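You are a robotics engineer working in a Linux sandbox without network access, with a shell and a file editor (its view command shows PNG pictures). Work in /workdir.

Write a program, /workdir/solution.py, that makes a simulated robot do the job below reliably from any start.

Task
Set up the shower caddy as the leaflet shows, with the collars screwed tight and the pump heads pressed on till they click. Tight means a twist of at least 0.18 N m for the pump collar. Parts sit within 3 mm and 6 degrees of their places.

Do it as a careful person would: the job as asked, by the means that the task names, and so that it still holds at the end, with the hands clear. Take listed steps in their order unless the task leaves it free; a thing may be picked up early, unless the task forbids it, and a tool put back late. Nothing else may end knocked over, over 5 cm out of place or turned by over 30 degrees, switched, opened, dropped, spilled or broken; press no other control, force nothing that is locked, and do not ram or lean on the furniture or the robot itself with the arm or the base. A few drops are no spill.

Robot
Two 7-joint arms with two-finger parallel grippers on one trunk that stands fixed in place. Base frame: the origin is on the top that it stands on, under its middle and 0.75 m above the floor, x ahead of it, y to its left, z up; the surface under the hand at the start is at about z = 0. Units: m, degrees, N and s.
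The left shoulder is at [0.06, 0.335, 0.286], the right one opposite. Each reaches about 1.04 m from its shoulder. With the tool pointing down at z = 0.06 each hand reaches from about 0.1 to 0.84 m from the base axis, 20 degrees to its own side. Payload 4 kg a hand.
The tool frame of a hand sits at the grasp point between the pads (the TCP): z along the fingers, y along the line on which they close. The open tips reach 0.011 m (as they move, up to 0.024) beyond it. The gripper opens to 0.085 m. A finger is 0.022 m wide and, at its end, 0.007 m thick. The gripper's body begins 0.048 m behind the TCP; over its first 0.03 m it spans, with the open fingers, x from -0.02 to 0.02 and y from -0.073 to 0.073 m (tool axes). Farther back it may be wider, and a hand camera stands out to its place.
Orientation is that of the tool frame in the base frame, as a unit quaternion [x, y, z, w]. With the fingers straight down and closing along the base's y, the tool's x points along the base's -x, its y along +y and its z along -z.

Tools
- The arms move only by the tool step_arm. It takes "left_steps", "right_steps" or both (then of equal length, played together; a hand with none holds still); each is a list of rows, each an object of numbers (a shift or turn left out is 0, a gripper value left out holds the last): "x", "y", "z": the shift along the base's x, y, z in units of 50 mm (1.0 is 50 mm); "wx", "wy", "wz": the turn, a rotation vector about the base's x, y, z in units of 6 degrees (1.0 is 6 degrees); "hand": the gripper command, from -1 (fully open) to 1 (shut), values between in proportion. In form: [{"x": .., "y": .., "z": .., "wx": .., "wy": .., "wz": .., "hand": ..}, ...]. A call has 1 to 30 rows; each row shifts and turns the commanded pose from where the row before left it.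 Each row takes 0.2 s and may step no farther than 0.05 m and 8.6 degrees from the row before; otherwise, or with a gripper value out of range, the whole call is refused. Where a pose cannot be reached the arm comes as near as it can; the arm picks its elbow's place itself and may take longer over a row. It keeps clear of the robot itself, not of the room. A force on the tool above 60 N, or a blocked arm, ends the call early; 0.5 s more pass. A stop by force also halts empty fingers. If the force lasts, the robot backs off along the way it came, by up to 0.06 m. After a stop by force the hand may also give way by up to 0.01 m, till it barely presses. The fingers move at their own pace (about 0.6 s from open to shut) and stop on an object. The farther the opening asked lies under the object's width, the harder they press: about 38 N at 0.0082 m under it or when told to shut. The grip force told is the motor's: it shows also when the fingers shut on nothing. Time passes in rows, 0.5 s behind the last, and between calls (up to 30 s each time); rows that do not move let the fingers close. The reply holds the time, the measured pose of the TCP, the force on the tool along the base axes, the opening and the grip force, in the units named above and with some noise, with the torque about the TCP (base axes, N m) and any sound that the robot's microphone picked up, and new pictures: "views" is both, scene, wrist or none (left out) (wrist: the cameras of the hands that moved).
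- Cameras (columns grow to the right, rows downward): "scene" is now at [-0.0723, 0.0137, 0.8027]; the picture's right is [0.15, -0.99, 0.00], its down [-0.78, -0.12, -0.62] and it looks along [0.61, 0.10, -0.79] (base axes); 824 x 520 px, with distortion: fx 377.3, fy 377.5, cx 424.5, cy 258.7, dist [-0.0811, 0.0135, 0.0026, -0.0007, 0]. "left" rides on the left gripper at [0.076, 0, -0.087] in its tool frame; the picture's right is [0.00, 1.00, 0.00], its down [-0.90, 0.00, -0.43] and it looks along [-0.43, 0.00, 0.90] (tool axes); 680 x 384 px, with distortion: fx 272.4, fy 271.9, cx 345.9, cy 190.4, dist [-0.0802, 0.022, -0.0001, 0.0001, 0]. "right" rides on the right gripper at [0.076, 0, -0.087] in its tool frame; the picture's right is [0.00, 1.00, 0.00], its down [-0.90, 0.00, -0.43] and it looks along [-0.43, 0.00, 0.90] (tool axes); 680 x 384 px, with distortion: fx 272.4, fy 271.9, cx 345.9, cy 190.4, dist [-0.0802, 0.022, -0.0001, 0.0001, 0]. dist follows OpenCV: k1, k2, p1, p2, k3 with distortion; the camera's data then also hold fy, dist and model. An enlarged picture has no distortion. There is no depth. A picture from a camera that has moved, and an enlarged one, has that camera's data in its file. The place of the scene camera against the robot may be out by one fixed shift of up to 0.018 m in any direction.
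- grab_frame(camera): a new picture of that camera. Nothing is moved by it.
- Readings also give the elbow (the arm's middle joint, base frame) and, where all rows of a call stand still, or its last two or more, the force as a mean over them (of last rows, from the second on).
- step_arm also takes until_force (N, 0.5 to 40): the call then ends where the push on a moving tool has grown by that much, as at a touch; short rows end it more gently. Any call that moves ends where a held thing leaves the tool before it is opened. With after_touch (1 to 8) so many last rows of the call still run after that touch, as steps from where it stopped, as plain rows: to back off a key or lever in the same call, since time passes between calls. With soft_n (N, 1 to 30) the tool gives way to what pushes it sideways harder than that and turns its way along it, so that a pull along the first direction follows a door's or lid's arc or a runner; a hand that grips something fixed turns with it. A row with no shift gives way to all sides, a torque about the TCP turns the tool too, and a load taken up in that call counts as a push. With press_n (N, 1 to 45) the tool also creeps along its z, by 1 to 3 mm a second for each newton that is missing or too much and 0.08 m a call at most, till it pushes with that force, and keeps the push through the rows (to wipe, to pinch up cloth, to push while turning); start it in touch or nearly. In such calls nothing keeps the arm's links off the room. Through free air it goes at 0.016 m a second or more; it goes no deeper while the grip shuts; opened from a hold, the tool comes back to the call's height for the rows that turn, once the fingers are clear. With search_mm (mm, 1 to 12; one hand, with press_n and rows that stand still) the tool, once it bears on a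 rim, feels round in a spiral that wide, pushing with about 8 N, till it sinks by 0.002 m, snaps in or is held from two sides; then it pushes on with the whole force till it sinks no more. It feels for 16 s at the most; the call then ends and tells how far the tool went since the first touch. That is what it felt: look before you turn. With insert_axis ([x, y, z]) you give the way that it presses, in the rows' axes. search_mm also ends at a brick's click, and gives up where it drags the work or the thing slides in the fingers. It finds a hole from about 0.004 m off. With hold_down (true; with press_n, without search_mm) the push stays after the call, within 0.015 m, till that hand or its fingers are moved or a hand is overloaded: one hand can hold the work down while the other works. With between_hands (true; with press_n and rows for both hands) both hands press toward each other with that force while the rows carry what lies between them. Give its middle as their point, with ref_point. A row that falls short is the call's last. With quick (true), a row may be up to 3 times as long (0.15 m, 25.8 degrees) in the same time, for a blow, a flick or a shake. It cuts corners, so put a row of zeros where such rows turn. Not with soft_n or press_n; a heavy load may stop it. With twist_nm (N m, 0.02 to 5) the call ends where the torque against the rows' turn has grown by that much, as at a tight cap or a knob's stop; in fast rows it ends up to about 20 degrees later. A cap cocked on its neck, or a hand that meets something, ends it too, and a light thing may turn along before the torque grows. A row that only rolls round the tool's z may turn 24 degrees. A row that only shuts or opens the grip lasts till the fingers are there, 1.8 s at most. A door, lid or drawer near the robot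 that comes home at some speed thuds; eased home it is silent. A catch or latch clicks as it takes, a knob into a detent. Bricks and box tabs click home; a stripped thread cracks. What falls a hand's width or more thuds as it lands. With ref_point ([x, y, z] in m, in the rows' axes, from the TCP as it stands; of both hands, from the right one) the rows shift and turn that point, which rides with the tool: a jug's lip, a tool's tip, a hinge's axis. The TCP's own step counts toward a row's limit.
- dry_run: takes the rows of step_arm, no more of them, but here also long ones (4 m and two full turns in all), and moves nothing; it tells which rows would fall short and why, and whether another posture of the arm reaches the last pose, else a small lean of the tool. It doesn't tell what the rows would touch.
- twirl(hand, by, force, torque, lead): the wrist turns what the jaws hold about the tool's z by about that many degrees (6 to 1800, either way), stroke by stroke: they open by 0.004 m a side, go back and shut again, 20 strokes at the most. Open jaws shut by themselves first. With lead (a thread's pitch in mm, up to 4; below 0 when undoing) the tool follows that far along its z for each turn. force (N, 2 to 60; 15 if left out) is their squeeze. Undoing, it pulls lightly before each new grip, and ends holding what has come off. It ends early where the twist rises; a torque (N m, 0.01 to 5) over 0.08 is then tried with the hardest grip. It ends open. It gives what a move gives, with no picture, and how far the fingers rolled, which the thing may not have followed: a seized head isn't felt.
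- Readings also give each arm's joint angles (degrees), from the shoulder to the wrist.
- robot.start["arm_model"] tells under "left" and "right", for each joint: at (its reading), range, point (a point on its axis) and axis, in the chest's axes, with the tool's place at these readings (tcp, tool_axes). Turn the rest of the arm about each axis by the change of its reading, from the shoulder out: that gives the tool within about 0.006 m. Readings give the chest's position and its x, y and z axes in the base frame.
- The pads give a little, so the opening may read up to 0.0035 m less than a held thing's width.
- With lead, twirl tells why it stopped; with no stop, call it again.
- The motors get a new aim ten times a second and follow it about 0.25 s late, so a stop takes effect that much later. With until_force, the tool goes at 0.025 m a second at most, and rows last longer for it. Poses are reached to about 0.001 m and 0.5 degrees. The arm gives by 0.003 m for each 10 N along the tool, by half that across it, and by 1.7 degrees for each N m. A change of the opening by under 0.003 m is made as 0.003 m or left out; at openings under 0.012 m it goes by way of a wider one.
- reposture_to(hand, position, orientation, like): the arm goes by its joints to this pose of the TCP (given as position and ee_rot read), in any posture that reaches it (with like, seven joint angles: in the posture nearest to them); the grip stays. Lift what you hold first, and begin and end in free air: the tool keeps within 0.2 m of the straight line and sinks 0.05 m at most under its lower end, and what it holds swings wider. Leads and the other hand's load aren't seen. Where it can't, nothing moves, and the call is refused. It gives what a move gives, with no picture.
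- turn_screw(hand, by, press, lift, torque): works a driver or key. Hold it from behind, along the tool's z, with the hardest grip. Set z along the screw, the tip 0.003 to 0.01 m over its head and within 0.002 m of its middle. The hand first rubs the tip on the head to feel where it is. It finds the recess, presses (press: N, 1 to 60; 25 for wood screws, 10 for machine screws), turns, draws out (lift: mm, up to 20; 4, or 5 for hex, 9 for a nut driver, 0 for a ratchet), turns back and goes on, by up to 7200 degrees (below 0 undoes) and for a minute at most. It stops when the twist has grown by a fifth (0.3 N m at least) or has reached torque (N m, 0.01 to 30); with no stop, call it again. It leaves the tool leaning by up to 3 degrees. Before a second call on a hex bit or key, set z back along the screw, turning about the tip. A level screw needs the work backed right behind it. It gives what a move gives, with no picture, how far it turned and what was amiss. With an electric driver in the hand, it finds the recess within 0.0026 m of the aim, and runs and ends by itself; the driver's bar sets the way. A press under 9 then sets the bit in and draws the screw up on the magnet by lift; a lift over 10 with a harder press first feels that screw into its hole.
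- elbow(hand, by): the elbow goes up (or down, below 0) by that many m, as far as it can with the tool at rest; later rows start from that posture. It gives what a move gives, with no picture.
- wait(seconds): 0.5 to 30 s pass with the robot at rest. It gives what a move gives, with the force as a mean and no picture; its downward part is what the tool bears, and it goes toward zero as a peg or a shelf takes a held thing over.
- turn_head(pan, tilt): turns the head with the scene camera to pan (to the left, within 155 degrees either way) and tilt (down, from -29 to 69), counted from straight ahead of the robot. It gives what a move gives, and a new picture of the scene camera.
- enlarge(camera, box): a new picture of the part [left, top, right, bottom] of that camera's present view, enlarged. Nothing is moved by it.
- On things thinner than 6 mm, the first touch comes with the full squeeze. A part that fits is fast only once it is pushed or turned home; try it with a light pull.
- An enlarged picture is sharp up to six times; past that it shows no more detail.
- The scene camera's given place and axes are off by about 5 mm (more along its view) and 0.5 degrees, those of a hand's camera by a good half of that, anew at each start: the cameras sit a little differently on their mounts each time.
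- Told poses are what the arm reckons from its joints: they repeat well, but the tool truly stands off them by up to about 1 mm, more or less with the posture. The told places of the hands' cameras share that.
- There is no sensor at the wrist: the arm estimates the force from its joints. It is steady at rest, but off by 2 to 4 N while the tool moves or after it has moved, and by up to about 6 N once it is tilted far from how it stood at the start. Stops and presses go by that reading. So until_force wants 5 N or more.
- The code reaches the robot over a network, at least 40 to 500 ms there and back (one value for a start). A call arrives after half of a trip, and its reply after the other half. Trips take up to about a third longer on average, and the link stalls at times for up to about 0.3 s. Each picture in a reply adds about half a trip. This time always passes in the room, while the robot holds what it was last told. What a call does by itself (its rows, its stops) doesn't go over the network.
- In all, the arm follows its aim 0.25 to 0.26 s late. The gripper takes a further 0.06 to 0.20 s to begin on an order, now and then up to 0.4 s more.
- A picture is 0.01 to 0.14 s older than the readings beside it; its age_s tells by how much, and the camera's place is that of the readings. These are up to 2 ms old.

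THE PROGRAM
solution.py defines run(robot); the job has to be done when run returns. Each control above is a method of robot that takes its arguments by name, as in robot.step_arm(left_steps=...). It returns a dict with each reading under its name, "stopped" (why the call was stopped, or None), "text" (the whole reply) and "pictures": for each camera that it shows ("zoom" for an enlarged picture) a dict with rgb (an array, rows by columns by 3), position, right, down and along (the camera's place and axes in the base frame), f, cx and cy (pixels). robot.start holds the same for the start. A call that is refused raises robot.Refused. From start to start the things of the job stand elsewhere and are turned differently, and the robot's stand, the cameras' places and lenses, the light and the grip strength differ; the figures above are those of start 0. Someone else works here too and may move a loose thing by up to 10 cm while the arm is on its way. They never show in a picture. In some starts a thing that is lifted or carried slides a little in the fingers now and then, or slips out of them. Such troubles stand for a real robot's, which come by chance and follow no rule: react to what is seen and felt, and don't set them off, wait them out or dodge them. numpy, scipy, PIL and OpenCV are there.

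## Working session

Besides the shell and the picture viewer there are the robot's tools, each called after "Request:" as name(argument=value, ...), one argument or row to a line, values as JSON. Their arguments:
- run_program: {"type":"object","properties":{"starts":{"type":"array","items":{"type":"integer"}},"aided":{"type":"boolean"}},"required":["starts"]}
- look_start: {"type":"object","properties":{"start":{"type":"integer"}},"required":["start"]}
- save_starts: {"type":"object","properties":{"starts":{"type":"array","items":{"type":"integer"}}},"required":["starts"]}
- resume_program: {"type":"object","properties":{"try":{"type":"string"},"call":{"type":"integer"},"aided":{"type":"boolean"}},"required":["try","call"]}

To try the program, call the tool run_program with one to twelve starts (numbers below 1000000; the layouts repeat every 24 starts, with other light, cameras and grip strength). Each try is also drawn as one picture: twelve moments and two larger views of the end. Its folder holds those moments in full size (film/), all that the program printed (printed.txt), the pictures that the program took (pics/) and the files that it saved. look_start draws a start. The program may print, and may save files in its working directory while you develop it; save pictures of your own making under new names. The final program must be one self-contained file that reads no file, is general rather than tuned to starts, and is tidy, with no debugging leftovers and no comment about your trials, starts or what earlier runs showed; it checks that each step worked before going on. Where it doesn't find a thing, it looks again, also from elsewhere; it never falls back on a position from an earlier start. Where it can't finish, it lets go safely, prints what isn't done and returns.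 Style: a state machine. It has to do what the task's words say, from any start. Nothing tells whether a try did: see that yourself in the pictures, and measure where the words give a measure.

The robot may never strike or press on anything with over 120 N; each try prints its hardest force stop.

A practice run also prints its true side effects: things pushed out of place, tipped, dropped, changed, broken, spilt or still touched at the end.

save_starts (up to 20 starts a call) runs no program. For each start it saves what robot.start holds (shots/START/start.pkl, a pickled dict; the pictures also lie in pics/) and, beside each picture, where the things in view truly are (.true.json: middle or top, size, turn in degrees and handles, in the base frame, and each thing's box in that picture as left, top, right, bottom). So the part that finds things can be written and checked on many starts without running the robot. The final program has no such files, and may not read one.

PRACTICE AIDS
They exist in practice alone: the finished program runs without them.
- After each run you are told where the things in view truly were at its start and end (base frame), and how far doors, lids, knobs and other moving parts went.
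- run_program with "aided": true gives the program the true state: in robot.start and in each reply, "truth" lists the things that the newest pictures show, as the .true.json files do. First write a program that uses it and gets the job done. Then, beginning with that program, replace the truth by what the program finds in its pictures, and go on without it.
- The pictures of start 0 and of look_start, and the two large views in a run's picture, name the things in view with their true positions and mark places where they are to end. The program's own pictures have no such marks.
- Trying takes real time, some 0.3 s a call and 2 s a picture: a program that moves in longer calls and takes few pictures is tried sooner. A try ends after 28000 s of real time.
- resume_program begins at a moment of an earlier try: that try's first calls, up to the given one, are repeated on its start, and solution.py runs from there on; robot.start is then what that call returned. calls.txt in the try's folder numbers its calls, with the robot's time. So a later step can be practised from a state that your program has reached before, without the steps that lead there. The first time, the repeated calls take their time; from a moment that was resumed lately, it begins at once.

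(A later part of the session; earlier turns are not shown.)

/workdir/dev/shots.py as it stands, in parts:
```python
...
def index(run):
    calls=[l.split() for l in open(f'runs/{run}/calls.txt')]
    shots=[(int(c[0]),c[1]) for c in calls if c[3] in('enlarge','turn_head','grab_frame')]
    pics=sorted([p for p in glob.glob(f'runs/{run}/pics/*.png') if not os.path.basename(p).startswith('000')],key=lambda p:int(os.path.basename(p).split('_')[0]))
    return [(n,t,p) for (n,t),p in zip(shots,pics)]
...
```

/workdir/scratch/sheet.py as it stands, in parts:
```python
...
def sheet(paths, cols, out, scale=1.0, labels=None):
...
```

```bash
cd /workdir; ps aux | grep rebuild | head; nproc; cat src/d_search.py
```

```text
agent    15068  0.0  0.0   4320  2672 ?        S    10:39   0:00 grep rebuild
2


# ------------------------------------------------------------ finding things

BACKGROUND = frozenset(("table", "wood", "floor", "other"))
SURE = 0.42  # the edge support from which a finding is believed
UPSET = 6  # the odds from which a part is believed to be the other way up
UPRIGHT = np.eye(3)[None]
ON_ANY_FACE = np.array([np.eye(3), turn(X, 90), turn(X, -90), turn(Y, 90), turn(Y, -90), turn(X, 180)])


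@dataclass(eq=False)
class Thing:
    name: str
    shape: Shape
    rests: np.ndarray = None  # the few ways in which a fixture can stand; a part may lie anyhow
    pose: np.ndarray = None
    sure: bool = False
    last: np.ndarray = None  # its pose when it was lost
    scene: View = None  # the table as it was when a hand last came for it

    def lose(self):
        self.last, self.pose, self.sure = self.pose, None, False

    @property
    def solids(self):
        return self.shape.solids.moved(self.pose)

    @property
    def middle(self):
        return apply(self.pose, self.shape.middle)


def solids_of(things):
    return sum((thing.solids for thing in things if thing.pose is not None), Solids())


class Surroundings:
    """The known things as they bear on the search for one more."""

    def __init__(self, shape, others):
        self.doubt = 0.1 if "wood" in shape.colours else 0.5  # how much another part's colour speaks against
        self.solids = solids_of(others)
        self.alike = solids_of(t for t in others if t.shape.colours & shape.colours).grown(2 * MM)
        self.boards = solids_of(t for t in others if "wood" in t.shape.colours)

    def heights(self, points):
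        """Height of the table, or of the level thing, under each point."""
        level = self.solids.only(self.solids.poses[:, 2, 2] > 0.999)
        tops = level.poses[:, 2, 3:] + level.halves[:, 2:]
        over = (level.grown(Z).distances(points) < 0) & (tops < points[:, 2] + 0.01)
        return (over * tops).max(0, initial=0)

    def awkwardness(self, hulls):
        """How far each set of hull points floats in the air or sinks into table and boards."""
        points = hulls.reshape(-1, 3)
        gap, sunk = (np.minimum(solids.near(points, 0.01).distances(points).min(0, initial=1), points[:, 2])
                     .reshape(len(hulls), -1).min(1) for solids in (self.solids, self.boards))
        return np.clip(gap - 2 * MM, 0, 0.02) + np.maximum(-sunk - 1.5 * MM, 0)


class Patch:
    """A square cut of one view round a place, holding what speaks for a shape at two levels of blur."""
    SIZE = 128

    def __init__(self, view, shape, around, middle, radius):
        along, distance = unit(middle - view.eye), norm(middle - view.eye)
        right = unit(np.cross(view.pose[:3, 1], along))
        pose = frame(view.eye, np.c_[right, np.cross(along, right), along])
        self.back, self.focal = inverse(pose), self.SIZE / 2 * distance / radius
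        ticks = (np.arange(self.SIZE) + 0.5 - self.SIZE / 2) / self.focal
        rays = np.stack([*np.meshgrid(ticks, ticks), np.ones((self.SIZE,) * 2)], -1)
        points = apply(pose, rays * distance)
        pixels, depths = view.project(points)
        inside = view.contains(pixels) & (depths > 0.5 * distance)
        coarse = points[::2, ::2].reshape(-1, 3)

        def first_hit(solids):
            apart = norm(np.cross(solids.poses[:, :3, 3] - view.eye, along)) - norm(solids.halves)
            hits = solids.only(apart < 2 * radius).entries(view.eye, coarse).min(0, initial=9)
            return np.kron(hits.reshape(self.SIZE // 2, -1), np.ones((2, 2))) * distance

        def cut(image):
            width = 2 * int(view.focal[0] / self.focal / 2 + 0.3) + 1
            return sample(cv2.blur(image, (width, width)) if width > 1 else image, pixels).astype(np.float32)

        depth = np.where(inside, first_hit(around.solids + view.robot) + 4 * MM, 0)
        depth[[0, -1]] = depth[:, [0, -1]] = 0
        colour = cut(view.chance(shape.colours))
        ground = cut(view.chance(BACKGROUND - shape.colours))
        region = colour - ground - around.doubt * (1 - colour - ground)
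        explained = first_hit(around.alike) < 8 * distance
        region = np.minimum(region, np.where(explained, -0.1, 1))
        layers = np.dstack([np.log(cut(view.rgb) + 25), 0.4 * colour])
        layers = cv2.GaussianBlur(layers, (0, 0), 0.6)
        gx, gy = (cv2.Sobel(layers, -1, *order) / 8 for order in ((1, 0), (0, 1)))
        grain = np.dstack([(gx * gx - gy * gy).sum(2), (2 * gx * gy).sum(2)])
        grain *= (np.where(explained, 0.3, 1) / (norm(grain) + 0.06 ** 2)).astype(np.float32)[..., None]
        self.depth = depth.astype(np.float32).ravel()
        self.regions = [cv2.GaussianBlur(region, (0, 0), s).astype(np.float32).ravel() for s in (2.5, 0.8)]
        self.grains = [(cv2.GaussianBlur(grain, (0, 0), s) * gain).reshape(-1, 2).T.copy()
                       for s, gain in ((3, 1.5), (1, 1))]
        self.share = (depth > distance - radius)[32:96, 32:96].mean()

    def look_up(self, x, y, z):
        """Index of each point's pixel and whether the point shows there."""
        scale = np.float32(self.focal) / np.maximum(z, 0.01)
        column, row = (np.clip(c * scale + self.SIZE / 2, 0, self.SIZE - 1).astype(np.int32) for c in (x, y))
        index = row * self.SIZE + column
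        return index, z < self.depth[index]

    def tally(self, poses, skin, edges, level):
        """For each pose: colour evidence, area in view, edge evidence and edges in view."""
        local = (self.back @ poses).astype(np.float32)
        rows, origin = np.moveaxis(local[:, :3, :3], 1, 0), local[:, :3, 3].T[..., None]
        eye = inverse(local)[:, :3, 3].astype(np.float32)

        def lean(points, normals):
            return eye @ normals.T - (points * normals).sum(1)

        x, y, z = rows @ skin[:, :3].T + origin
        index, shows = self.look_up(x, y, z)
        area = np.maximum(lean(skin[:, :3], skin[:, 3:6]), 0) / np.sqrt(x * x + y * y + z * z) * skin[:, 6]
        area *= shows / np.maximum(area.sum(1, keepdims=True), skin[:, 6].sum() / 4)
        colour = (area * self.regions[level][index]).sum(1)
        barrel = ~edges[:, 6:9].any(1)
        points = edges[:, :3] + 0.75 * edges[:, 12:13] * (edges[:, 6:9] + edges[:, 9:12])
        x, y, z = rows @ points.T + origin
        tx, ty = rows[:2] @ edges[:, 3:6].T
        length = np.sqrt(tx * tx + ty * ty) + 1e-6
        tx, ty, swell = tx / length, ty / length, edges[:, 12] * barrel
        index, shows = self.look_up(x - swell * ty, y + swell * tx, z - 2 * swell)
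        seen = shows * length * (barrel | (lean(points, edges[:, 6:9]) > 0) | (lean(points, edges[:, 9:12]) > 0))
        even, odd = self.grains[level]
        edge = (seen * (even[index] * (ty * ty - tx * tx) - odd[index] * 2 * tx * ty)).sum(1)
        whole = 0.55 * len(edges)
        return np.array([colour, area.sum(1), edge / whole, seen.sum(1) / whole])


@dataclass
class Finding:
    pose: np.ndarray
    score: float
    colour: float  # from -1 to 1: how well the colour fits where the thing shows
    edge: float  # from 0 to 1: how well its edges show
    seen: float  # in how many whole views it shows
    support: float = 0.0  # from 0 to 1: how well the edges fit at full resolution

    @property
    def merit(self):
        return max(self.score, 0.2) * self.support * (1 if self.colour > -0.2 else 0.1)

    @property
    def plausible(self):
        """Whether it is worth a closer look."""
        return self.support > (0.2 if self.colour > 0 else SURE + 0.1) and self.colour > -0.2

    @property
    def fits(self):
        """Whether it bears out a thing that was expected there."""
        return self.support > (0.33 if self.colour > 0.1 else SURE) and self.colour > -0.33


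def best_views(views, around, middle, radius, count=4):
    """The few views that show a place largest and least hidden, from different sides."""
    probes = middle + 0.5 * radius * np.vstack([np.eye(3), -np.eye(3)[:2]])
    worth = np.zeros(len(views))
    for i, view in enumerate(views):
        shown = view.contains(view.project(probes)[0])
        if shown.any():
            shown &= ~(around.solids + view.robot).hide(view.eye, probes + 0.7 * radius * unit(view.eye - middle))
            worth[i] = shown.mean() ** 2 * min(view.focal[0] * radius / norm(view.eye - middle), 50)
    sights, chosen = np.array([view.eye for view in views]) - middle, []
    while len(chosen) < count and worth.max() > 0:
        chosen.append(worth.argmax())
        worth *= np.minimum(0.1 + angle_between(sights, sights[chosen[-1]]) / 30, 1)
        worth[chosen] = 0
    return [views[i] for i in chosen]


class Search:
    """Hill climbing over many guesses of one thing's pose near a place."""
    ROUNDS = ((50, 10, 0.16, 0), (24, 16, 0.1, 0), (14, 24, 0.07, 0), (10, 32, 0.04, 1), (6, 40, 0.025, 1),
              (3, 50, 0.012, 1))  # guesses kept, tries for each, step size, level of sharpness

    def __init__(self, thing, views, around, middle, spread):
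        self.thing, self.shape, self.around = thing, thing.shape, around
        self.middle, self.spread = middle, spread
        self.views = best_views(views, around, middle, self.shape.radius)
        patches = (Patch(view, self.shape, around, middle, 1.15 * self.shape.radius + 1.5 * spread)
                   for view in self.views)
        self.patches = [patch for patch in patches if patch.share > 0.1]
        self.skin, self.edges = thinned(self.shape.skin, 150), thinned(self.shape.edges, 260)
        self.hull = self.shape.hull[ConvexHull(self.shape.hull).vertices]

    def tally(self, poses, level):
        return sum((patch.tally(poses, self.skin, self.edges, level) for patch in self.patches),
                   np.zeros((4, len(poses))))

    def scores(self, poses, level, heed=1.0):
        colour, _, edge, _ = self.tally(poses, level)
        score = (heed * self.shape.trust * colour + 1.5 * edge) / max(len(self.patches), 1) ** 0.5
        if self.thing.rests is None:
            score += 0.12 * poses[:, 2, 2] - self.around.awkwardness(apply(poses, self.hull)) / 0.02
        return score

    def guesses(self, count):
        if self.thing.rests is None:
            rests = ON_ANY_FACE[np.maximum(RANDOM.integers(-4, 6, count), 0)]
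            tilts = RANDOM.normal(size=(count, 3)) * RANDOM.choice([0, 0, 0.2, 0.2, 0.5], (count, 1))
            rests = rotation_of(tilts) @ rests
        else:
            rests = self.thing.rests[RANDOM.integers(len(self.thing.rests), size=count)]
        poses = frame(rotation=turn(Z, RANDOM.uniform(0, 360, count)) @ rests)
        middles = self.middle + RANDOM.normal(size=(count, 3)) * self.spread / 2
        poses[:, :3, 3] = middles - spin(poses, self.shape.middle)
        floor = 0
        if self.thing.rests is None:
            floor = self.around.heights(middles) * RANDOM.choice([0, 1, 1], count)
            aloft = self.middle[2] - self.shape.radius > 0.012 or len(self.around.solids.near(self.middle[None], 0.02))
            lowest = apply(poses, self.hull)[..., 2].min(1)
            floor = np.where(aloft & (RANDOM.random(count) < 0.3), np.maximum(lowest, 0), floor)
            poses[:, 2, 3] += floor - lowest
        else:
            poses[:, 2, 3] -= apply(poses, self.hull)[..., 2].min(1) - self.hull[:, 2].min()
        return poses

    def varied(self, poses, tries, size):
        steps = RANDOM.normal(size=(len(poses), tries, 6)) * size * RANDOM.uniform(0.3, 1.3, (len(poses), tries, 1))
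        steps[:, 0] = 0
        steps[..., :3] *= 0.7 * self.shape.radius
        if self.thing.rests is None:
            steps[:, ::2, 2:5] = 0
        else:
            steps[..., 2:5] = 0
        centre = frame(self.shape.middle)
        return nudged((poses @ centre)[:, None], steps) @ inverse(centre)

    def best(self, known=(), heed=1.0):
        """Climb from random and known poses; heed scales the weight of the colour."""
        poses = np.concatenate([self.guesses(1500), np.reshape(known, (-1, 4, 4))])
        scores = self.scores(poses, 0, heed)
        scores[1500:] = np.inf
        body = frame(self.shape.solids.poses[0, :3, 3])
        flips = body @ frame(rotation=turn(np.eye(3), np.full(3, 180))) @ inverse(body)
        for keep, tries, size, level in self.ROUNDS:
            poses = poses[np.argsort(-scores)[:keep]]
            if keep == 10:
                poses = np.concatenate([poses, poses[0] @ flips[0 if self.thing.rests is None else 2:]])
            tried = self.varied(poses, tries, size)
            scores = self.scores(tried.reshape(-1, 4, 4), level, heed).reshape(-1, tries)
            poses, scores = tried[np.arange(len(tried)), scores.argmax(1)], scores.max(1)
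        return self.judge(poses[scores.argmax()])

    def judge(self, pose):
        colour, area, edge, edges = self.tally(pose[None], 1)[:, 0]
        return Finding(pose, self.scores(pose[None], 1)[0], colour / (area + 0.05), edge / (edges + 0.05), area)

    def laid_flat(self, pose):
        """The pose set down on its nearest face, if it is close to that."""
        up = np.round(pose[2, :3])
        if angle_between(up, pose[2, :3]) > 9:
            return None
        body = frame(self.shape.middle)
        flat = nudged(pose @ body, np.r_[0, 0, 0, np.cross(pose[:3, :3] @ up, Z)]) @ inverse(body)
        hull = apply(flat, self.hull)
        drop = hull[:, 2].min() - self.around.heights(hull.mean(0)[None])[0]
        flat = shifted(flat, -drop * Z)
        return flat if abs(drop) < 5 * MM and self.around.awkwardness(apply(flat, self.hull)[None]) == 0 else None

    def fitted(self, pose, level):
        """Fit the edges at full resolution and judge the outcome; level keeps height and tilt."""
        size, solids = max(self.shape.radius / 0.06, 1), self.around.solids
        doubt = (4 * size, 4 * size, 0.002, 0.001, 0.001, 6) if level else (4 * size, 4 * size, 3 * size, 6, 6, 8)
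        reaches = size * np.array([4, 2.5, 1.5, 1.2])
        finding = self.judge(refine(self.shape, pose, self.views, solids, doubt, reaches, axes=np.eye(3)))
        finding.support, _ = edge_support(self.shape, finding.pose, self.views, solids, 0.6 * size)
        return finding

    def polished(self, pose):
        if self.thing.rests is not None:
            return self.fitted(pose, pose[2, 2] > 0.99)
        finding = self.fitted(pose, False)
        if upset_odds(self.shape, finding.pose, self.views, self.around.solids) > UPSET * finding.pose[2, 2]:
            finding = self.fitted(finding.pose @ self.shape.upset, False)
        flat = self.laid_flat(finding.pose)
        flat = flat is not None and self.fitted(flat, True)
        return flat if flat and flat.support > 0.8 * finding.support else finding


def richest_span(places, votes):
    """The stretch of a line in which the votes add up to the most: its two ends."""
    order = np.argsort(places)
    total = np.cumsum(votes[order])
    high = (total - np.minimum.accumulate(total)).argmax()
    return places[order[[total[:high + 1].argmin(), high]]]


class Table:
    """The table top: the rectangle that takes in the most of its colour and the least floor in a picture."""

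    def __init__(self, view):
        grid = RANDOM.uniform((-0.3, -1.1, 0), (1.4, 1.1, 0), (40000, 3))
        grid = grid[view.contains(view.project(grid)[0]) & ~view.robot.hide(view.eye, grid)]
        x, y = view.project(grid)[0].astype(int).T
        votes, most = (view.chance(["table"]) - view.chance(["floor"]) - 0.1)[y, x], -np.inf
        self.bare = thinned(grid[(votes > 0.6) & (norm(grid - 0.45 * X) < 0.6)], 3000)
        for axes in turn(Z, np.arange(90))[:, :2, :2]:
            places, within, spans = axes @ grid[:, :2].T, np.ones((2, len(grid)), bool), np.zeros((2, 2))
            for i in (0, 1, 0, 1):
                spans[i] = low, high = richest_span(places[i], votes * within[1 - i])
                within[i] = (places[i] >= low) & (places[i] <= high)
            if votes[within.all(0)].sum() > most:
                most = votes[within.all(0)].sum()
                self.sides = np.r_[np.c_[-axes, spans[:, 0]], np.c_[axes, -spans[:, 1]]]

    def inset(self, points):
        """How far each point lies inside the outline."""
        return -(points[..., :2] @ self.sides[:, :2].T + self.sides[:, 2]).max(-1)


def nowhere(points):
    return np.zeros(len(points), bool)


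def close_to(points, places, distance):
    return (norm(points[:, None] - np.reshape(places, (-1, 3))) < distance).any(1)


def unchanged(before, after):
    """A test of points for whether two pictures of one resting camera show them alike, and no solids hide them."""
    logs = [np.log(cv2.GaussianBlur(view.rgb.astype(np.float32), (0, 0), 1) + 15) for view in (before, after)]
    change = cv2.dilate(np.abs(logs[0] - logs[1]).max(2), np.ones((5, 5)))

    def test(points, hiders):
        x, y = np.clip(after.project(points)[0], 0, after.size - 1).astype(int).T
        still, hiders = change[y, x] < 0.1, hiders + before.robot + after.robot
        still[still] = ~hiders.hide(after.eye, (points + 0.015 * unit(after.eye - points))[still])
        return still
    return test


def likely_places(thing, views, around, table, count, barred):
    """Places where the views agree on the thing's colour and no known thing explains it."""
    shape = thing.shape
    size = np.sqrt(shape.skin[:, 6].sum() / 4) * MM
    step = np.clip(size / 4, 0.006, 0.02)
    heights = [shape.middle[2]] if thing.rests is not None else np.arange(0.012, 0.03 + shape.radius, 0.018)
    grid = np.stack(np.meshgrid(np.arange(0.05, 1.1, step), np.arange(-0.85, 0.75, step), heights), -1).reshape(-1, 3)
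    grid = grid[table.inset(grid) > (-0.04 if thing.rests is None else 0.03)]
    if thing.rests is None:
        tops = np.concatenate([around.heights(some + Z) for some in np.array_split(grid, len(grid) // 4000 + 1)])
        grid = np.vstack([grid, (grid + tops[:, None] * Z)[tops > 0.015]])
    evidence, inside = np.zeros((2, len(views), len(grid)), np.float32)
    for i, view in enumerate(views):
        pixels, depths = view.project(grid)
        inside[i] = shown = view.contains(pixels)
        if shown.any():
            width = int(np.clip(0.6 * size * view.focal[0] / np.median(depths[shown]), 2, 150))
            x, y = pixels[shown].astype(int).T
            near, wide = (cv2.blur(view.chance(shape.colours), (n * width, n * width))[y, x] for n in (1, 4))
            evidence[i, shown] = np.maximum(near - 2 * shape.shady * np.maximum(wide - 0.15, 0), 0)
    keep = ((evidence - 0.25) * inside).max(0) > 0
    keep &= evidence.sum(0) > 0.12 * inside.sum(0)
    for some in np.array_split(np.flatnonzero(keep), keep.sum() // 1000 + 1):
        keep[some] = ~barred(grid[some])
    grid, evidence, inside = grid[keep], evidence[:, keep], inside[:, keep] > 0
    votes = np.zeros(len(grid))
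    for view, seen, shown in zip(views, evidence, inside):
        for some in np.array_split(np.flatnonzero(shown), shown.sum() // 1000 + 1):
            some = some[np.isinf(around.alike.entries(view.eye, grid[some]).min(0, initial=np.inf))]
            some = some[~(around.solids + view.robot).hide(view.eye, grid[some])]
            votes[some] += seen[some] - 0.2
    places = []
    while len(places) < count and votes.max(initial=0) > 0.1:
        places.append(grid[votes.argmax()])
        votes[norm(grid - places[-1]) < np.clip(0.8 * shape.radius, 0.025, 0.09)] = 0
    return places


def find(thing, views, others, table, count, barred=nowhere, guesses=()):
    """The best finding of the thing near the guessed poses or anywhere else that is not barred, or None."""
    around, middle = Surroundings(thing.shape, others), thing.shape.middle
    spread = max(0.25 * thing.shape.radius, 0.008)

    def allowed(finding):
        return not barred(apply(finding.pose, middle)[None])[0]

    searches = (Search(thing, views, around, place, spread)
                for place in likely_places(thing, views, around, table, count, barred))
    rough = sorted(((search.best(), search) for search in searches), key=lambda pair: -pair[0].score)
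    rough = [(finding, search) for finding, search in rough if allowed(finding)]
    findings = [search.polished(finding.pose) for finding, search in rough[:3]
                if finding.score >= rough[0][0].score * 0.6]
    findings += [Search(thing, views, around, apply(pose, middle), spread).polished(pose) for pose in guesses]
    return max(filter(allowed, findings), key=lambda finding: finding.merit, default=None)
```

```bash
cd /workdir; cat dev/shots.py; python3 dev/shots.py 059_start177 815 868; grep -n "def brush" -A22 src/b_models.py; cat dev/t17.py
```

```text
# python3 dev/shots.py RUN_start first last [cols scale] : the pictures of a clean run between two call numbers
import sys, glob, os, cv2, json
sys.path.insert(0,'scratch'); from sheet import sheet
def index(run):
    calls=[l.split() for l in open(f'runs/{run}/calls.txt')]
    shots=[(int(c[0]),c[1]) for c in calls if c[3] in('enlarge','turn_head','grab_frame')]
    pics=sorted([p for p in glob.glob(f'runs/{run}/pics/*.png') if not os.path.basename(p).startswith('000')],key=lambda p:int(os.path.basename(p).split('_')[0]))
    return [(n,t,p) for (n,t),p in zip(shots,pics)]
if __name__=='__main__':
    run,a,b=sys.argv[1],int(sys.argv[2]),int(sys.argv[3]); cols=int(sys.argv[4]) if len(sys.argv)>4 else 5; W=int(sys.argv[5]) if len(sys.argv)>5 else 300
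    sel=[s for s in index(run) if a<=s[0]<=b]
    ims=[]
    for n,t,p in sel:
        i=cv2.imread(p); s=W/max(i.shape[1],i.shape[0]*1.15); ims.append(cv2.resize(i,None,fx=s,fy=s,interpolation=cv2.INTER_AREA))
    sheet(ims,cols,'scratch/o.png',1,[f'{n} {t}s' for n,t,p in sel])
74:def brush_shape():
75-    shape = Shape("timber", 2).box((11, 32, 88), (0, 0, 44), 1.5, 1.5)
76-    bare = shape.skin[(shape.skin[:, 3] == 0) | (np.abs(shape.skin[:, 2] - 44 * MM) > 39 * MM)]
77-    shape.step = 4
78-    shape.box((21.5, 25.5, 75.5), (0, 0, 44)).skin = bare
79-    return shape
80-
81-
82-def rack_shape():
83-    """The board with the rack for the tubes, the pegs for the heads and a holder; origin under the middle tube."""
84-    shape = Shape("wood", 5).box((270, 230, 10), (95, 0, 5)).box((40, 220, 8), (0, 0, 112))
85-    for y in (-106, 106):
86-        shape.box((40, 8, 98), (0, y, 59))
87-    for y in (-75, 0, 75):
88-        shape.cylinder(16, 10, 22, (125, y, 0), drawn=False).cylinder(7, 22, 31, (125, y, 0), drawn=False)
89-    for side in (-1, 1):
90-        shape.box((45, 5, 14), (195.3, 15 * side, 17)).box((5, 25, 14), (195.3 + 20 * side, 0, 17), drawn=False)
91-    return shape
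92-
93-
94-def tray_shape(stocked=False):
95-    """The board with the slots for the name plates, with or without them; origin under the middle slot."""
96-    shape = Shape("wood", 5).box((270, 230, 12), (19.5, 0, 6), upright=6)
exec(open('/workdir/dev/rebuild.py').read().split("if __name__")[0])
c=Clean('053_start155'); job,w=c.job,c.w
c.done(7)
st=job.steps[7]; job.step=st
part=st.part=[p for p in job.loose_parts if p.name=='collar'][0]; w.placed.append(part); st.fast=True
part.pose=job.resting_pose
w.track_caddy([c.view(292)])
part.pose=job.resting_pose
print('seat',P(job.seat))
v=[c.view(282)]; v.append(c.view(283,keep=True))
f=w.sight(part,v,(1.5,1.5,1.5,3,3,3),[part.pose]); print('quick',F(f),f.fits,job.verdict(f.pose))
for seed in range(4):
    q=[285,287,288,290,291]
    w.views=list(v)
    w.look=lambda *a,**k: w.views.append(c.view(q.pop(0)))
    c.rig.glance=lambda p: c.view(q.pop(0),keep=True)
    note=World.note
    def n2(part,f): print(' noted',F(f)); note(w,part,f)
    w.note=n2
    part.pose=job.resting_pose
    w.examine(part); print(seed,part.sure,P(part.pose),job.verdict(part.pose) if part.sure else None,q)
    part.pose=job.resting_pose
    f=w.sight(part,w.views[2:],(1.5,1.5,1.5,3,3,3),[part.pose]); print(' all',F(f),f.fits,job.verdict(f.pose))
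```

View /workdir/scratch/o.png

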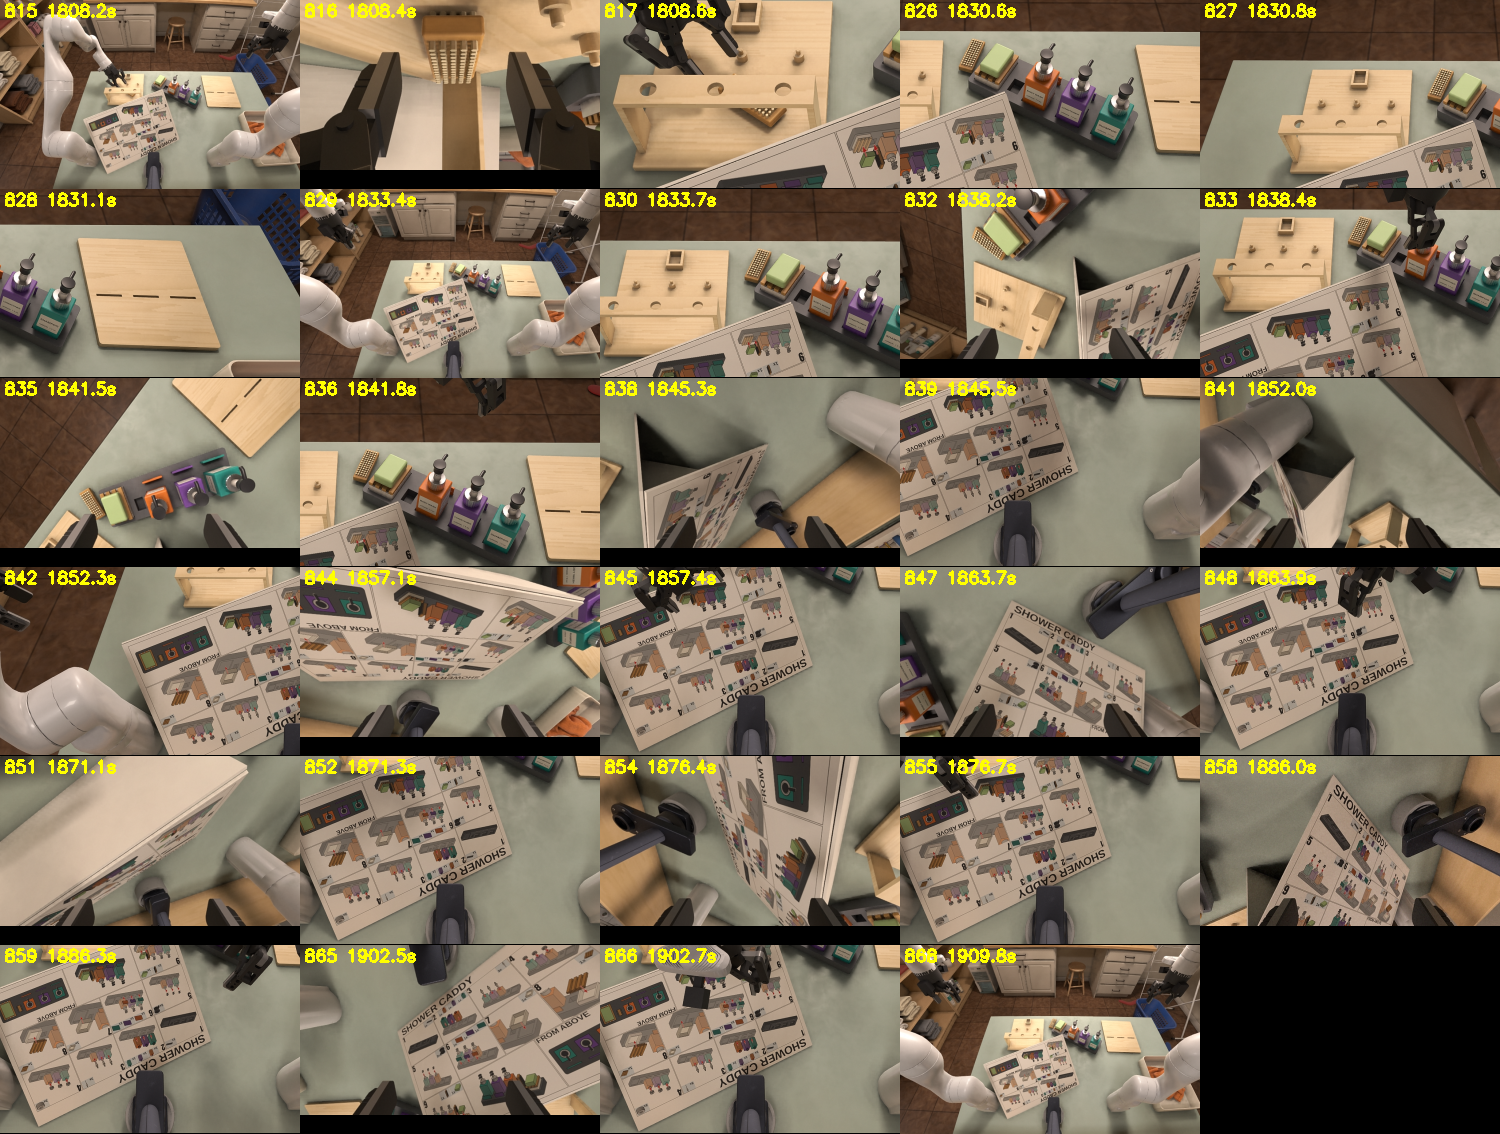

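```bash
cd /workdir; cat runs/059_start177/printed.txt | head -40; cat src/c_vision.py; sed -n 1,72p src/b_models.py
```

```text
collar: there is no way to it from where the arms stood
collar: it had to be slid along
grid: it is not where it was
grid: the right arm was stopped: stopped in row 3 (right hand): the held thing left the tool; the commanded pose is now the measured one
grid: the right arm was stopped: stopped in row 6 (right hand): the held thing left the tool; the commanded pose is now the measured one
soap: it is off the middle
brush: the left arm was stopped: stopped in row 7 (left hand): the held thing left the tool; the commanded pose is now the measured one
brush: it is not to be found
brush: it is not to be found
brush: it is not to be found
brush: it is not to be found
brush: it is not to be found
brush: it is not to be found
brush: it is not to be found
brush: it is not to be found
brush: it is not to be found
brush: it is not to be found
brush: it is not to be found
brush: it is not to be found
not done: brush


# ------------------------------------------------------------------- vision

# Colours relative to the table's, as (brightness, red over green, blue over green) in logarithms:
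# the share of the picture, the mean, and the lower triangle of the spread.
COLOURS = {
    "table": (4, -0.01, 0.00, 0.00, 0.160, -0.002, 0.015, 0.005, -0.001, 0.017),
    "wood": (3, 0.04, 0.17, -0.14, 0.177, -0.008, 0.023, 0.013, -0.010, 0.024),
    "floor": (1, -1.15, 0.42, -0.12, 0.250, 0, 0.080, 0, 0, 0.060),
    "other": (1, -0.60, 0.10, -0.05, 0.600, 0, 0.400, 0, 0, 0.400),
    "grey": (1, -0.33, 0.05, 0.09, 0.141, 0.004, 0.015, 0.004, 0.001, 0.018),
    "white": (1, 0.11, 0.09, 0.01, 0.182, -0.020, 0.026, 0.029, -0.021, 0.027),
    "black": (1, -0.78, 0.13, -0.03, 0.254, 0.000, 0.043, -0.010, -0.074, 0.040),
    "jet": (0.7, -1.11, 0.055, 0.045, 0.300, 0.002, 0.025, 0.007, 0.020, 0.022),
    "chrome": (0.5, -0.41, 0.11, 0.02, 0.332, -0.025, 0.030, 0.028, -0.038, 0.032),
    "bristle": (0.5, -0.46, 0.24, -0.28, 0.299, -0.013, 0.070, 0.021, -0.101, 0.036),
    "timber": (1, -0.25, 0.30, -0.38, 0.310, -0.034, 0.025, 0.062, -0.042, 0.049),
    "green": (1, 0.03, -0.05, -0.23, 0.200, -0.007, 0.032, 0.020, 0.008, 0.029),
    "teal": (1, -0.50, -0.53, -0.02, 0.274, 0.062, 0.268, 0.010, -0.029, 0.032),
    "purple": (1, -0.41, 0.38, 0.57, 0.233, -0.021, 0.085, -0.023, 0.140, 0.098),
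    "orange": (1, -0.51, 0.57, -0.58, 0.271, -0.048, 0.089, 0.075, -0.146, 0.098),
}


@dataclass
class Camera:
    """What is learnt about a camera: the error of its told pose and the colour in which it shows the table."""
    mount: np.ndarray = field(default_factory=lambda: np.eye(4))
    table: np.ndarray = None
    slop: float = 0.0  # how far its pictures may disagree with where the hands reckon they are
    play: float = 4 * MM  # how far it may sit from its told place

    def balance(self, views, area):
        """Learn the table's colour as the commonest tint at some points, most of which lie on bare table."""
        samples = []
        for view in views:
            pixels, _ = view.project(area)
            x, y = pixels[view.contains(pixels) & ~view.robot.hide(view.eye, area)].astype(int).T
            samples.append(np.log(cv2.blur(view.rgb, (3, 3))[y, x] + 10.0))
        samples = np.vstack(samples)
        tints = samples[:, [0, 2]] - samples[:, 1:2]
        weights = np.exp(-0.5 * (norm(tints - thinned(tints, 300)[:, None]) / 0.03) ** 2)
        weight = weights[weights.sum(1).argmax()]
        weight *= samples[:, 1] >= np.quantile(samples[weight > 0.5, 1], 0.25)  # leave out the shadows
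        self.table = weight @ samples / weight.sum()


class View:
    """One picture with its camera and with the robot's own solids as they stood."""

    def __init__(self, picture, camera, robot=Solids()):
        self.rgb = np.ascontiguousarray(picture["rgb"])
        left, _, right = np.linalg.svd(np.c_[picture["right"], picture["down"], picture["along"]])
        self.told = frame(picture["position"], left @ right)
        self.camera, self.robot = camera, robot
        self.focal = np.array([picture["f"], picture.get("fy", picture["f"])])
        self.middle = np.array([picture["cx"], picture["cy"]])
        self.lens = np.array(picture.get("dist", np.zeros(5)), float)
        self.size = np.array(self.rgb.shape[1::-1])

    @property
    def pose(self):
        return self.told @ self.camera.mount

    @property
    def eye(self):
        return self.pose[:3, 3]

    def project(self, points):
        """Pixel places and depths."""
        pose = self.pose
        local = (points - pose[:3, 3]) @ pose[:3, :3]
        depth = np.maximum(local[..., 2], 1e-3)
        flat = local[..., :2] / depth[..., None]
        if self.lens.any():
            k1, k2, p1, p2, _ = self.lens
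            x, y = flat[..., 0], flat[..., 1]
            r2 = np.minimum(x * x + y * y, 4)
            flat = flat * (1 + r2 * (k1 + k2 * r2))[..., None] + np.stack(
                [2 * p1 * x * y + p2 * (r2 + 2 * x * x), p1 * (r2 + 2 * y * y) + 2 * p2 * x * y], -1)
        return flat * self.focal + self.middle, depth

    def rays(self, pixels):
        """Directions of unit depth through the pixels."""
        flat = ((pixels - self.middle) / self.focal).reshape(-1, 1, 2)
        flat = cv2.undistortPoints(flat, np.eye(3), self.lens)[:, 0]
        return spin(self.pose, np.c_[flat, np.ones(len(flat))])

    def contains(self, pixels, margin=2):
        return ((pixels > margin) & (pixels < self.size - 1 - margin)).all(-1)

    def box_round(self, points):
        """The part of the picture that shows the points, no smaller than is sharp when enlarged; else the whole."""
        pixels, _ = self.project(points)
        low, high = np.maximum(pixels.min(0), 0), np.minimum(pixels.max(0), self.size)
        if (high - low).min() < 4:
            low, high = 0, self.size
        half = np.clip((high - low) / 2 + 3, self.size / 11, self.size / 2)
        middle = np.clip((low + high) / 2, half, self.size - half)
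        return np.r_[middle - half, middle + half].astype(int).tolist()

    @functools.lru_cache(maxsize=14)
    def slopes(self, blur):
        """Colour gradients along x and y, as step heights relative to the local brightness."""
        smooth = cv2.GaussianBlur(self.rgb.astype(np.float32), (0, 0), blur)
        level = cv2.GaussianBlur(smooth.mean(2), (0, 0), 2 + 2 * blur)[..., None] + 30
        gain = np.float32(2.5 * np.hypot(blur, 1) / 8) / level
        return [cv2.Sobel(smooth, -1, *order) * gain for order in ((1, 0), (0, 1))]

    def chances(self):
        """Each colour's chance at each pixel, in 255ths; a clipped channel counts as at least that bright."""
        smooth = cv2.GaussianBlur(self.rgb.astype(np.float32), (0, 0), 0.8)
        red, green, blue = cv2.split(np.log(smooth + 10) - self.camera.table.astype(np.float32))
        light, warm, cool = (red + green + blue) / 3, red - green, blue - green
        clipped = smooth[..., 0] > 248, smooth[..., 1] > 248
        chances = {}
        for name, (share, l, w, c, ll, wl, ww, cl, cw, cc) in COLOURS.items():
            first = (light - l) / ll
            second, third = warm - w - wl * first, cool - c - cl * first
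            second = np.where(clipped[0] & (second < 0), 0.2 * second, second) / ww
            third = (np.where(clipped[1] & (third > 0), 0.3 * third, third) - cw * second) / cc
            chances[name] = share / (ll * ww * cc) / np.square(np.square(5 + first ** 2 + second ** 2 + third ** 2))
        total = sum(chances.values())
        return {name: (255 * chance / total).astype(np.uint8) for name, chance in chances.items()}

    def chance(self, colours):
        return sum(self.chances[name] for name in colours) * np.float32(1 / 255)


def sample(image, pixels):
    """Bilinear values at a 2-D array of pixel places."""
    return cv2.remap(image, pixels.astype(np.float32), None, cv2.INTER_LINEAR, borderMode=cv2.BORDER_REPLICATE)


@dataclass
class Match:
    """Model edge points of one view with the picture's edges across them."""
    points: np.ndarray
    normals: np.ndarray
    offsets: np.ndarray  # candidate places along each normal
    strengths: np.ndarray
    grain: np.ndarray  # how coarse the picture is at each point
    rows: np.ndarray

    def nearest(self, moved, width):
        """Offset and support of the most plausible edge, once the points have moved so far."""
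        width = np.hypot(width, 0.6 * self.grain)[:, None]
        support = self.strengths * np.exp(-0.5 * ((self.offsets - moved[:, None]) / width) ** 2)
        best = support.argmax(1)[:, None]
        return np.take_along_axis(self.offsets, best, 1)[:, 0], np.take_along_axis(support, best, 1)[:, 0]


def match_edges(view, shape, pose, others, reach):
    """Search the picture across each visible model edge, up to reach to either side."""
    eye = view.eye
    point, along, out, facing = shape.contour(pose, eye)
    pixel, _ = view.project(point)
    rows = np.flatnonzero(facing & view.contains(pixel, 4))
    if len(rows):
        own = shape.solids.moved(pose).grown(-0.3 * MM).entries(eye, point[rows]) < 1
        own[shape.edges[rows, 13].astype(int), np.arange(len(rows))] = False
        hiders = others + view.robot
        hiders = hiders.near(np.vstack([eye, point[rows]]), 0)
        rows = rows[~own.any(0) & ~hiders.hide(eye, point[rows])]
    if len(rows) < 4:
        return None
    point, out, pixel = point[rows], out[rows], pixel[rows]
    tangent = unit(view.project(point + 1e-4 * along[rows])[0] - pixel)
    normal = tangent[:, ::-1] * (1, -1)
    scale = ((view.project(point + 1e-4 * out)[0] - pixel) * normal).sum(1) / 1e-4
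    normal, scale = normal * np.sign(scale)[:, None], np.abs(scale)
    span = max(reach * np.median(scale), 3.0)
    blur = 0.8 if span < 10 else 1.5 if span < 24 else 2.6
    steps = np.linspace(-span, span, 2 * int(np.ceil(span / (0.6 * blur))) + 1)
    places = pixel[:, None] + steps[:, None] * normal[:, None]
    gx, gy = (sample(image, places) for image in view.slopes(blur))
    crossing = norm(gx * normal[:, :1, None] + gy * normal[:, 1:, None])
    response = crossing - norm(gx * tangent[:, :1, None] + gy * tangent[:, 1:, None])
    before, here, after = crossing[:, :-2], crossing[:, 1:-1], crossing[:, 2:]
    peak = (here >= before) & (here > after)
    fine = np.where(peak, (before - after) / np.minimum(2 * (before - 2 * here + after), -1e-9), 0)
    height = np.clip(response[:, 1:-1] - 0.02, 0, None) * peak
    strengths = height / (height + 0.06) * (0.5 + 0.5 * height / (height.max(1, keepdims=True) + 1e-6))
    offsets = (steps[1:-1] + fine * (steps[1] - steps[0])) / scale[:, None]
    return Match(point, out, offsets, strengths, np.hypot(1 / scale, view.camera.slop), rows)


def levers(match, origin):
    """How a twist about origin moves the matched points along their normals."""
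    return np.c_[match.normals, np.cross(match.points - origin, match.normals)]


def weights(match, support):
    return support / (np.hypot(0.5 * match.grain, 0.25 * MM) ** 2 * 4)


def refine(shape, pose, views, others, doubt, reaches=(6, 3, 1.5), axes=None):
    """Align the model's edges with all views. doubt: deviations (mm, degrees) in the given axes or the pose's."""
    axes = np.kron(np.eye(2), pose[:3, :3] if axes is None else axes)
    prior = axes @ np.diag(np.r_[np.array(doubt[:3]) * MM, np.radians(doubt[3:])] ** -2) @ axes.T
    anchor, matches = pose, []
    for reach in np.array(reaches) * MM:
        matches = [m for m in (match_edges(v, shape, pose, others, reach) for v in views) if m]
        arms = [levers(m, pose[:3, 3]) for m in matches]
        twist, pull = np.zeros(6), prior @ difference(anchor, pose)
        for width in reach * np.array([0.6, 0.45, 0.3, 0.2, 0.2]):
            stiffness, force = prior.copy(), pull.copy()
            for match, arm in zip(matches, arms):
                offset, support = match.nearest(arm @ twist, width)
                weighted = arm.T * weights(match, support)
                stiffness += weighted @ arm
                force += weighted @ offset
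            twist = np.linalg.solve(stiffness, force)
        pose = nudged(pose, twist)
    return pose


def edge_support(shape, pose, views, others, width=0.6):
    """Mean support of the visible model edges, and how many views' worth of them there are."""
    matches = [m for m in (match_edges(v, shape, pose, others, 3 * width * MM) for v in views) if m]
    support = np.concatenate([[]] + [m.nearest(np.zeros(len(m.rows)), width * MM)[1] for m in matches])
    return support.sum() / (len(support) + 5), len(support) / (0.4 * len(shape.edges))


def mark_support(shape, pose, view, others):
    """How much the picture varies at each of the shape's marks that shows."""
    points, normals = apply(pose, shape.marks[:, :3]), spin(pose, shape.marks[:, 3:])
    pixels, _ = view.project(points)
    shown = view.contains(pixels, 4) & (angle_between(normals, view.eye - points) < 72)
    shown &= ~(others + view.robot).hide(view.eye, points)
    if not shown.any():
        return []
    tangent = view.project(points + MM * pose[:3, 0])[0][shown] - pixels[shown]
    gx, gy = (sample(image, pixels[None, shown])[0] for image in view.slopes(1.5 if norm(tangent).mean() > 4 else 0.8))
    height = norm(gx * unit(tangent)[:, :1] + gy * unit(tangent)[:, 1:])
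    return height ** 2 / (height ** 2 + 0.07 ** 2)


def upset_odds(shape, pose, views, others):
    """By how many edge points and marks the pictures favour the thing's being the other way up."""
    def evidence(pose):
        matches = filter(None, (match_edges(view, shape, pose, others, 2.5 * MM) for view in views))
        supports = [match.nearest(np.zeros(len(match.rows)), 0.8 * MM)[1] for match in matches]
        return (np.concatenate([[], *supports, *(mark_support(shape, pose, view, others) for view in views)]) - 0.35).sum()
    return evidence(pose @ shape.upset) - evidence(pose)


def calibrate(things, views, others, reaches=(8, 5, 3, 2, 1.5, 1.5)):
    """Fit the cameras' mounts together with (shape, pose) things that lie flat on the table."""
    cameras = list({id(view.camera): view.camera for view in views}.values())
    mounts, poses = [camera.mount for camera in cameras], [pose for _, pose in things]
    count = 6 * (len(poses) + len(mounts))
    flat = np.r_[1, 1, 0.1 * MM, np.radians([0.03, 0.03, 90])]
    loose = [np.repeat([camera.play, np.radians(0.5)], 3) for camera in cameras]
    prior = np.concatenate([flat] * len(poses) + loose) ** -2
    for reach in np.array(reaches) * MM:
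        state = np.concatenate([difference(pose, start) for pose, (_, start) in zip(poses, things)]
                               + [difference(mount, np.eye(4)) for mount in mounts])
        terms = []
        for view, (i, (shape, _)) in itertools.product(views, enumerate(things)):
            match = match_edges(view, shape, poses[i], others, reach)
            if match:
                arm = np.zeros((len(match.rows), count))
                j = len(poses) + [id(m) for m in mounts].index(id(view.camera.mount))
                arm[:, 6 * i:6 * i + 6] = levers(match, poses[i][:3, 3])
                arm[:, 6 * j:6 * j + 6] = -levers(match, view.eye) @ np.kron(np.eye(2), view.told[:3, :3])
                terms.append((match, arm))
        step = np.zeros(count)
        for width in reach * np.array([0.6, 0.45, 0.3, 0.2, 0.2]):
            stiffness, force = np.diag(prior), -prior * state
            for match, arm in terms:
                offset, support = match.nearest(arm @ step, width)
                weighted = arm.T * weights(match, support) * 0.05
                stiffness += weighted @ arm
                force += weighted @ offset
            step = np.linalg.solve(stiffness, force)
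        poses = [nudged(pose, twist) for pose, twist in zip(poses, step.reshape(-1, 6))]
        for mount, twist in zip(mounts, step.reshape(-1, 6)[len(poses):]):
            mount[:] = nudged(mount, twist)
    return poses


# ------------------------------------------------------- models of the things

ORDER = ("teal", "purple", "orange")  # as the leaflet shows them, from the end away from the dish
BOTTLE_X = (-128.2, -53.1, 22.0)  # caddy frame in mm: x toward the dish's end, the slots at -y
ROW_Y, SLOT_Y, BRUSH_X, DISH_X = 14.9, -36.2, 73.0, 128.1
CADDY_TOP = 30.0
HEAD_TOP = 20.3 * MM
ALONG_X = turn(Y, 90)


def caddy_shape():
    shape = Shape("grey").box((336, 108, CADDY_TOP - 2.5), (0, 0, CADDY_TOP / 2 + 1.25), upright=7.5)
    for x in BOTTLE_X:
        shape.outline((51.4, 51.4), (x, ROW_Y, CADDY_TOP)).outline((51.3, 4.6), (x, SLOT_Y, CADDY_TOP))
    return shape.outline((23.4, 33.5), (BRUSH_X, ROW_Y, CADDY_TOP)).outline((59.4, 86.5), (DISH_X, 0, CADDY_TOP))


def bottle_shape(colour):
    shape = Shape(colour).box((50, 50, 95), (0, 0, 47.5), 2.8, 2.8)
    for yaw in (0, 90, 180, 270):
        face = turn(Z, yaw) @ turn(X, 90)
        shape.outline((40.3, 40.3), 25 * face[:, 2] + 56 * Z, face)
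    return shape.cylinder(25.2, 95, 111.4).bore(19.5, 111.4, 1)


def tube_shape():
    shape = Shape("white", 2).cylinder(24.3, 0, 2, rims=(1,))
    shape.cylinder(14, 2, 18).cylinder(9, 18, 26.8, rims=()).cylinder(7, 26.8, 35.4, rims=(1,))
    return shape.cylinder(16.3, -31, 0, rims=()).cylinder(10, -37, -31, drawn=False).cylinder(5, -99.5, -40, rims=())


def collar_shape():
    shape = Shape("chrome white grey black", 2).cylinder(33.6, 0, 18.5).bore(14.7, 18.5, 1).bore(28.3, 0, -1)
    shape.skin, shape.chance_score = shape.skin[np.abs(shape.skin[:, 5]) > 0.5], 1.0  # its side is a mirror
    return shape


def head_shape():
    shape = Shape("black jet chrome", 2).cylinder(19, 0, 14, rims=(-1,)).bore(8.5, 0, -1).cylinder(23, 15.8, 19.4)
    shape.edges = shape.edges[(shape.edges[:, 13] == 0) | (shape.edges[:, 11] >= 0)]
    shape.cylinder(6.1, 12, 27, (0, 0, 15.8), ALONG_X, rims=())
    return shape.cylinder(5.4, 0, 6, (26.5, 0, 15.8), turn(Y, 125), rims=(1,))


def plate_shape(colour):
    return Shape(colour, 2).box((50, 3.7, 34), (0, 0, 17), 0.6, 0.6).lettering(40, 1.9, (22, 24))


def dish_shape():
    shape = Shape("white chrome").box((58, 85, 22), (0, 0, 11), 3.9, 0.6).outline((50, 77.3), (0, 0, 22))
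    shape.add_skin(np.array(list(itertools.product(spaced(-22, 22, 8), spaced(-36, 36, 8), [20]))), Z, 64)
    walls = Shape().box((58, 85, 4), (0, 0, 2))
    for side in (-1, 1):
        walls.box((4, 85, 22), (27 * side, 0, 11)).box((58, 4, 22), (0, 40.5 * side, 11))
    shape.hollow = walls.solids
    return shape


def grid_shape():
    shape = Shape("timber")
    for x in (-24, -8, 8, 24):
        shape.box((9.7, 85, 8), (x, 0, 11), 0.7, 0.7)
    for y in (-31.7, 31.7):
        shape.box((49, 11.5, 7), (0, y, 3.5), 0.7, 0.7)
    return shape


def soap_shape():
    return Shape("green").box((44, 70, 22), (0, 0, 11), 3.7, 3.7)
```

```bash
cd /workdir; ls runs/059_start177; grep -il "leaflet" runs/059_start177/*.* ; python3 - <<'E'
import sys; sys.path.insert(0,'dev'); sys.path.insert(0,'scratch')
from shots import index; from sheet import sheet; import cv2
ix=index('059_start177'); g=lambda n:cv2.imread([x for x in ix if x[0]==n][0][2])
sheet([g(5),g(868),g(826),g(830)],2,'scratch/o.png',1,['5','868','826','830'])
E
sleep 100; cat scratch/a.txt; ls -la scratch/state_059_start177.pkl
```

```text
calls.txt
film
film.png
pics
printed.txt
solution.py
runs/059_start177/solution.py
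caddy [480.4, -153.3, -0.1] y59.0 t0.0 False
rack [421.0, 188.6, -0.1] y0.1 t0.0 False
tray [478.9, -470.3, -0.0] y-2.0 t0.0 False
leaflet [317.1, 156.5, 208.5] y-154.2 t103.0 False
orange bottle [394.5, -573.7, 11.9] y28.5 t0.0 True
head [545.9, 263.7, 22.0] y0.1 t0.0 True
head [546.0, 188.7, 21.9] y0.1 t0.0 True
head [546.1, 113.7, 21.9] y0.1 t0.0 True
-rw-r--r-- 1 agent agent 4734 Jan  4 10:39 scratch/state_059_start177.pkl
```

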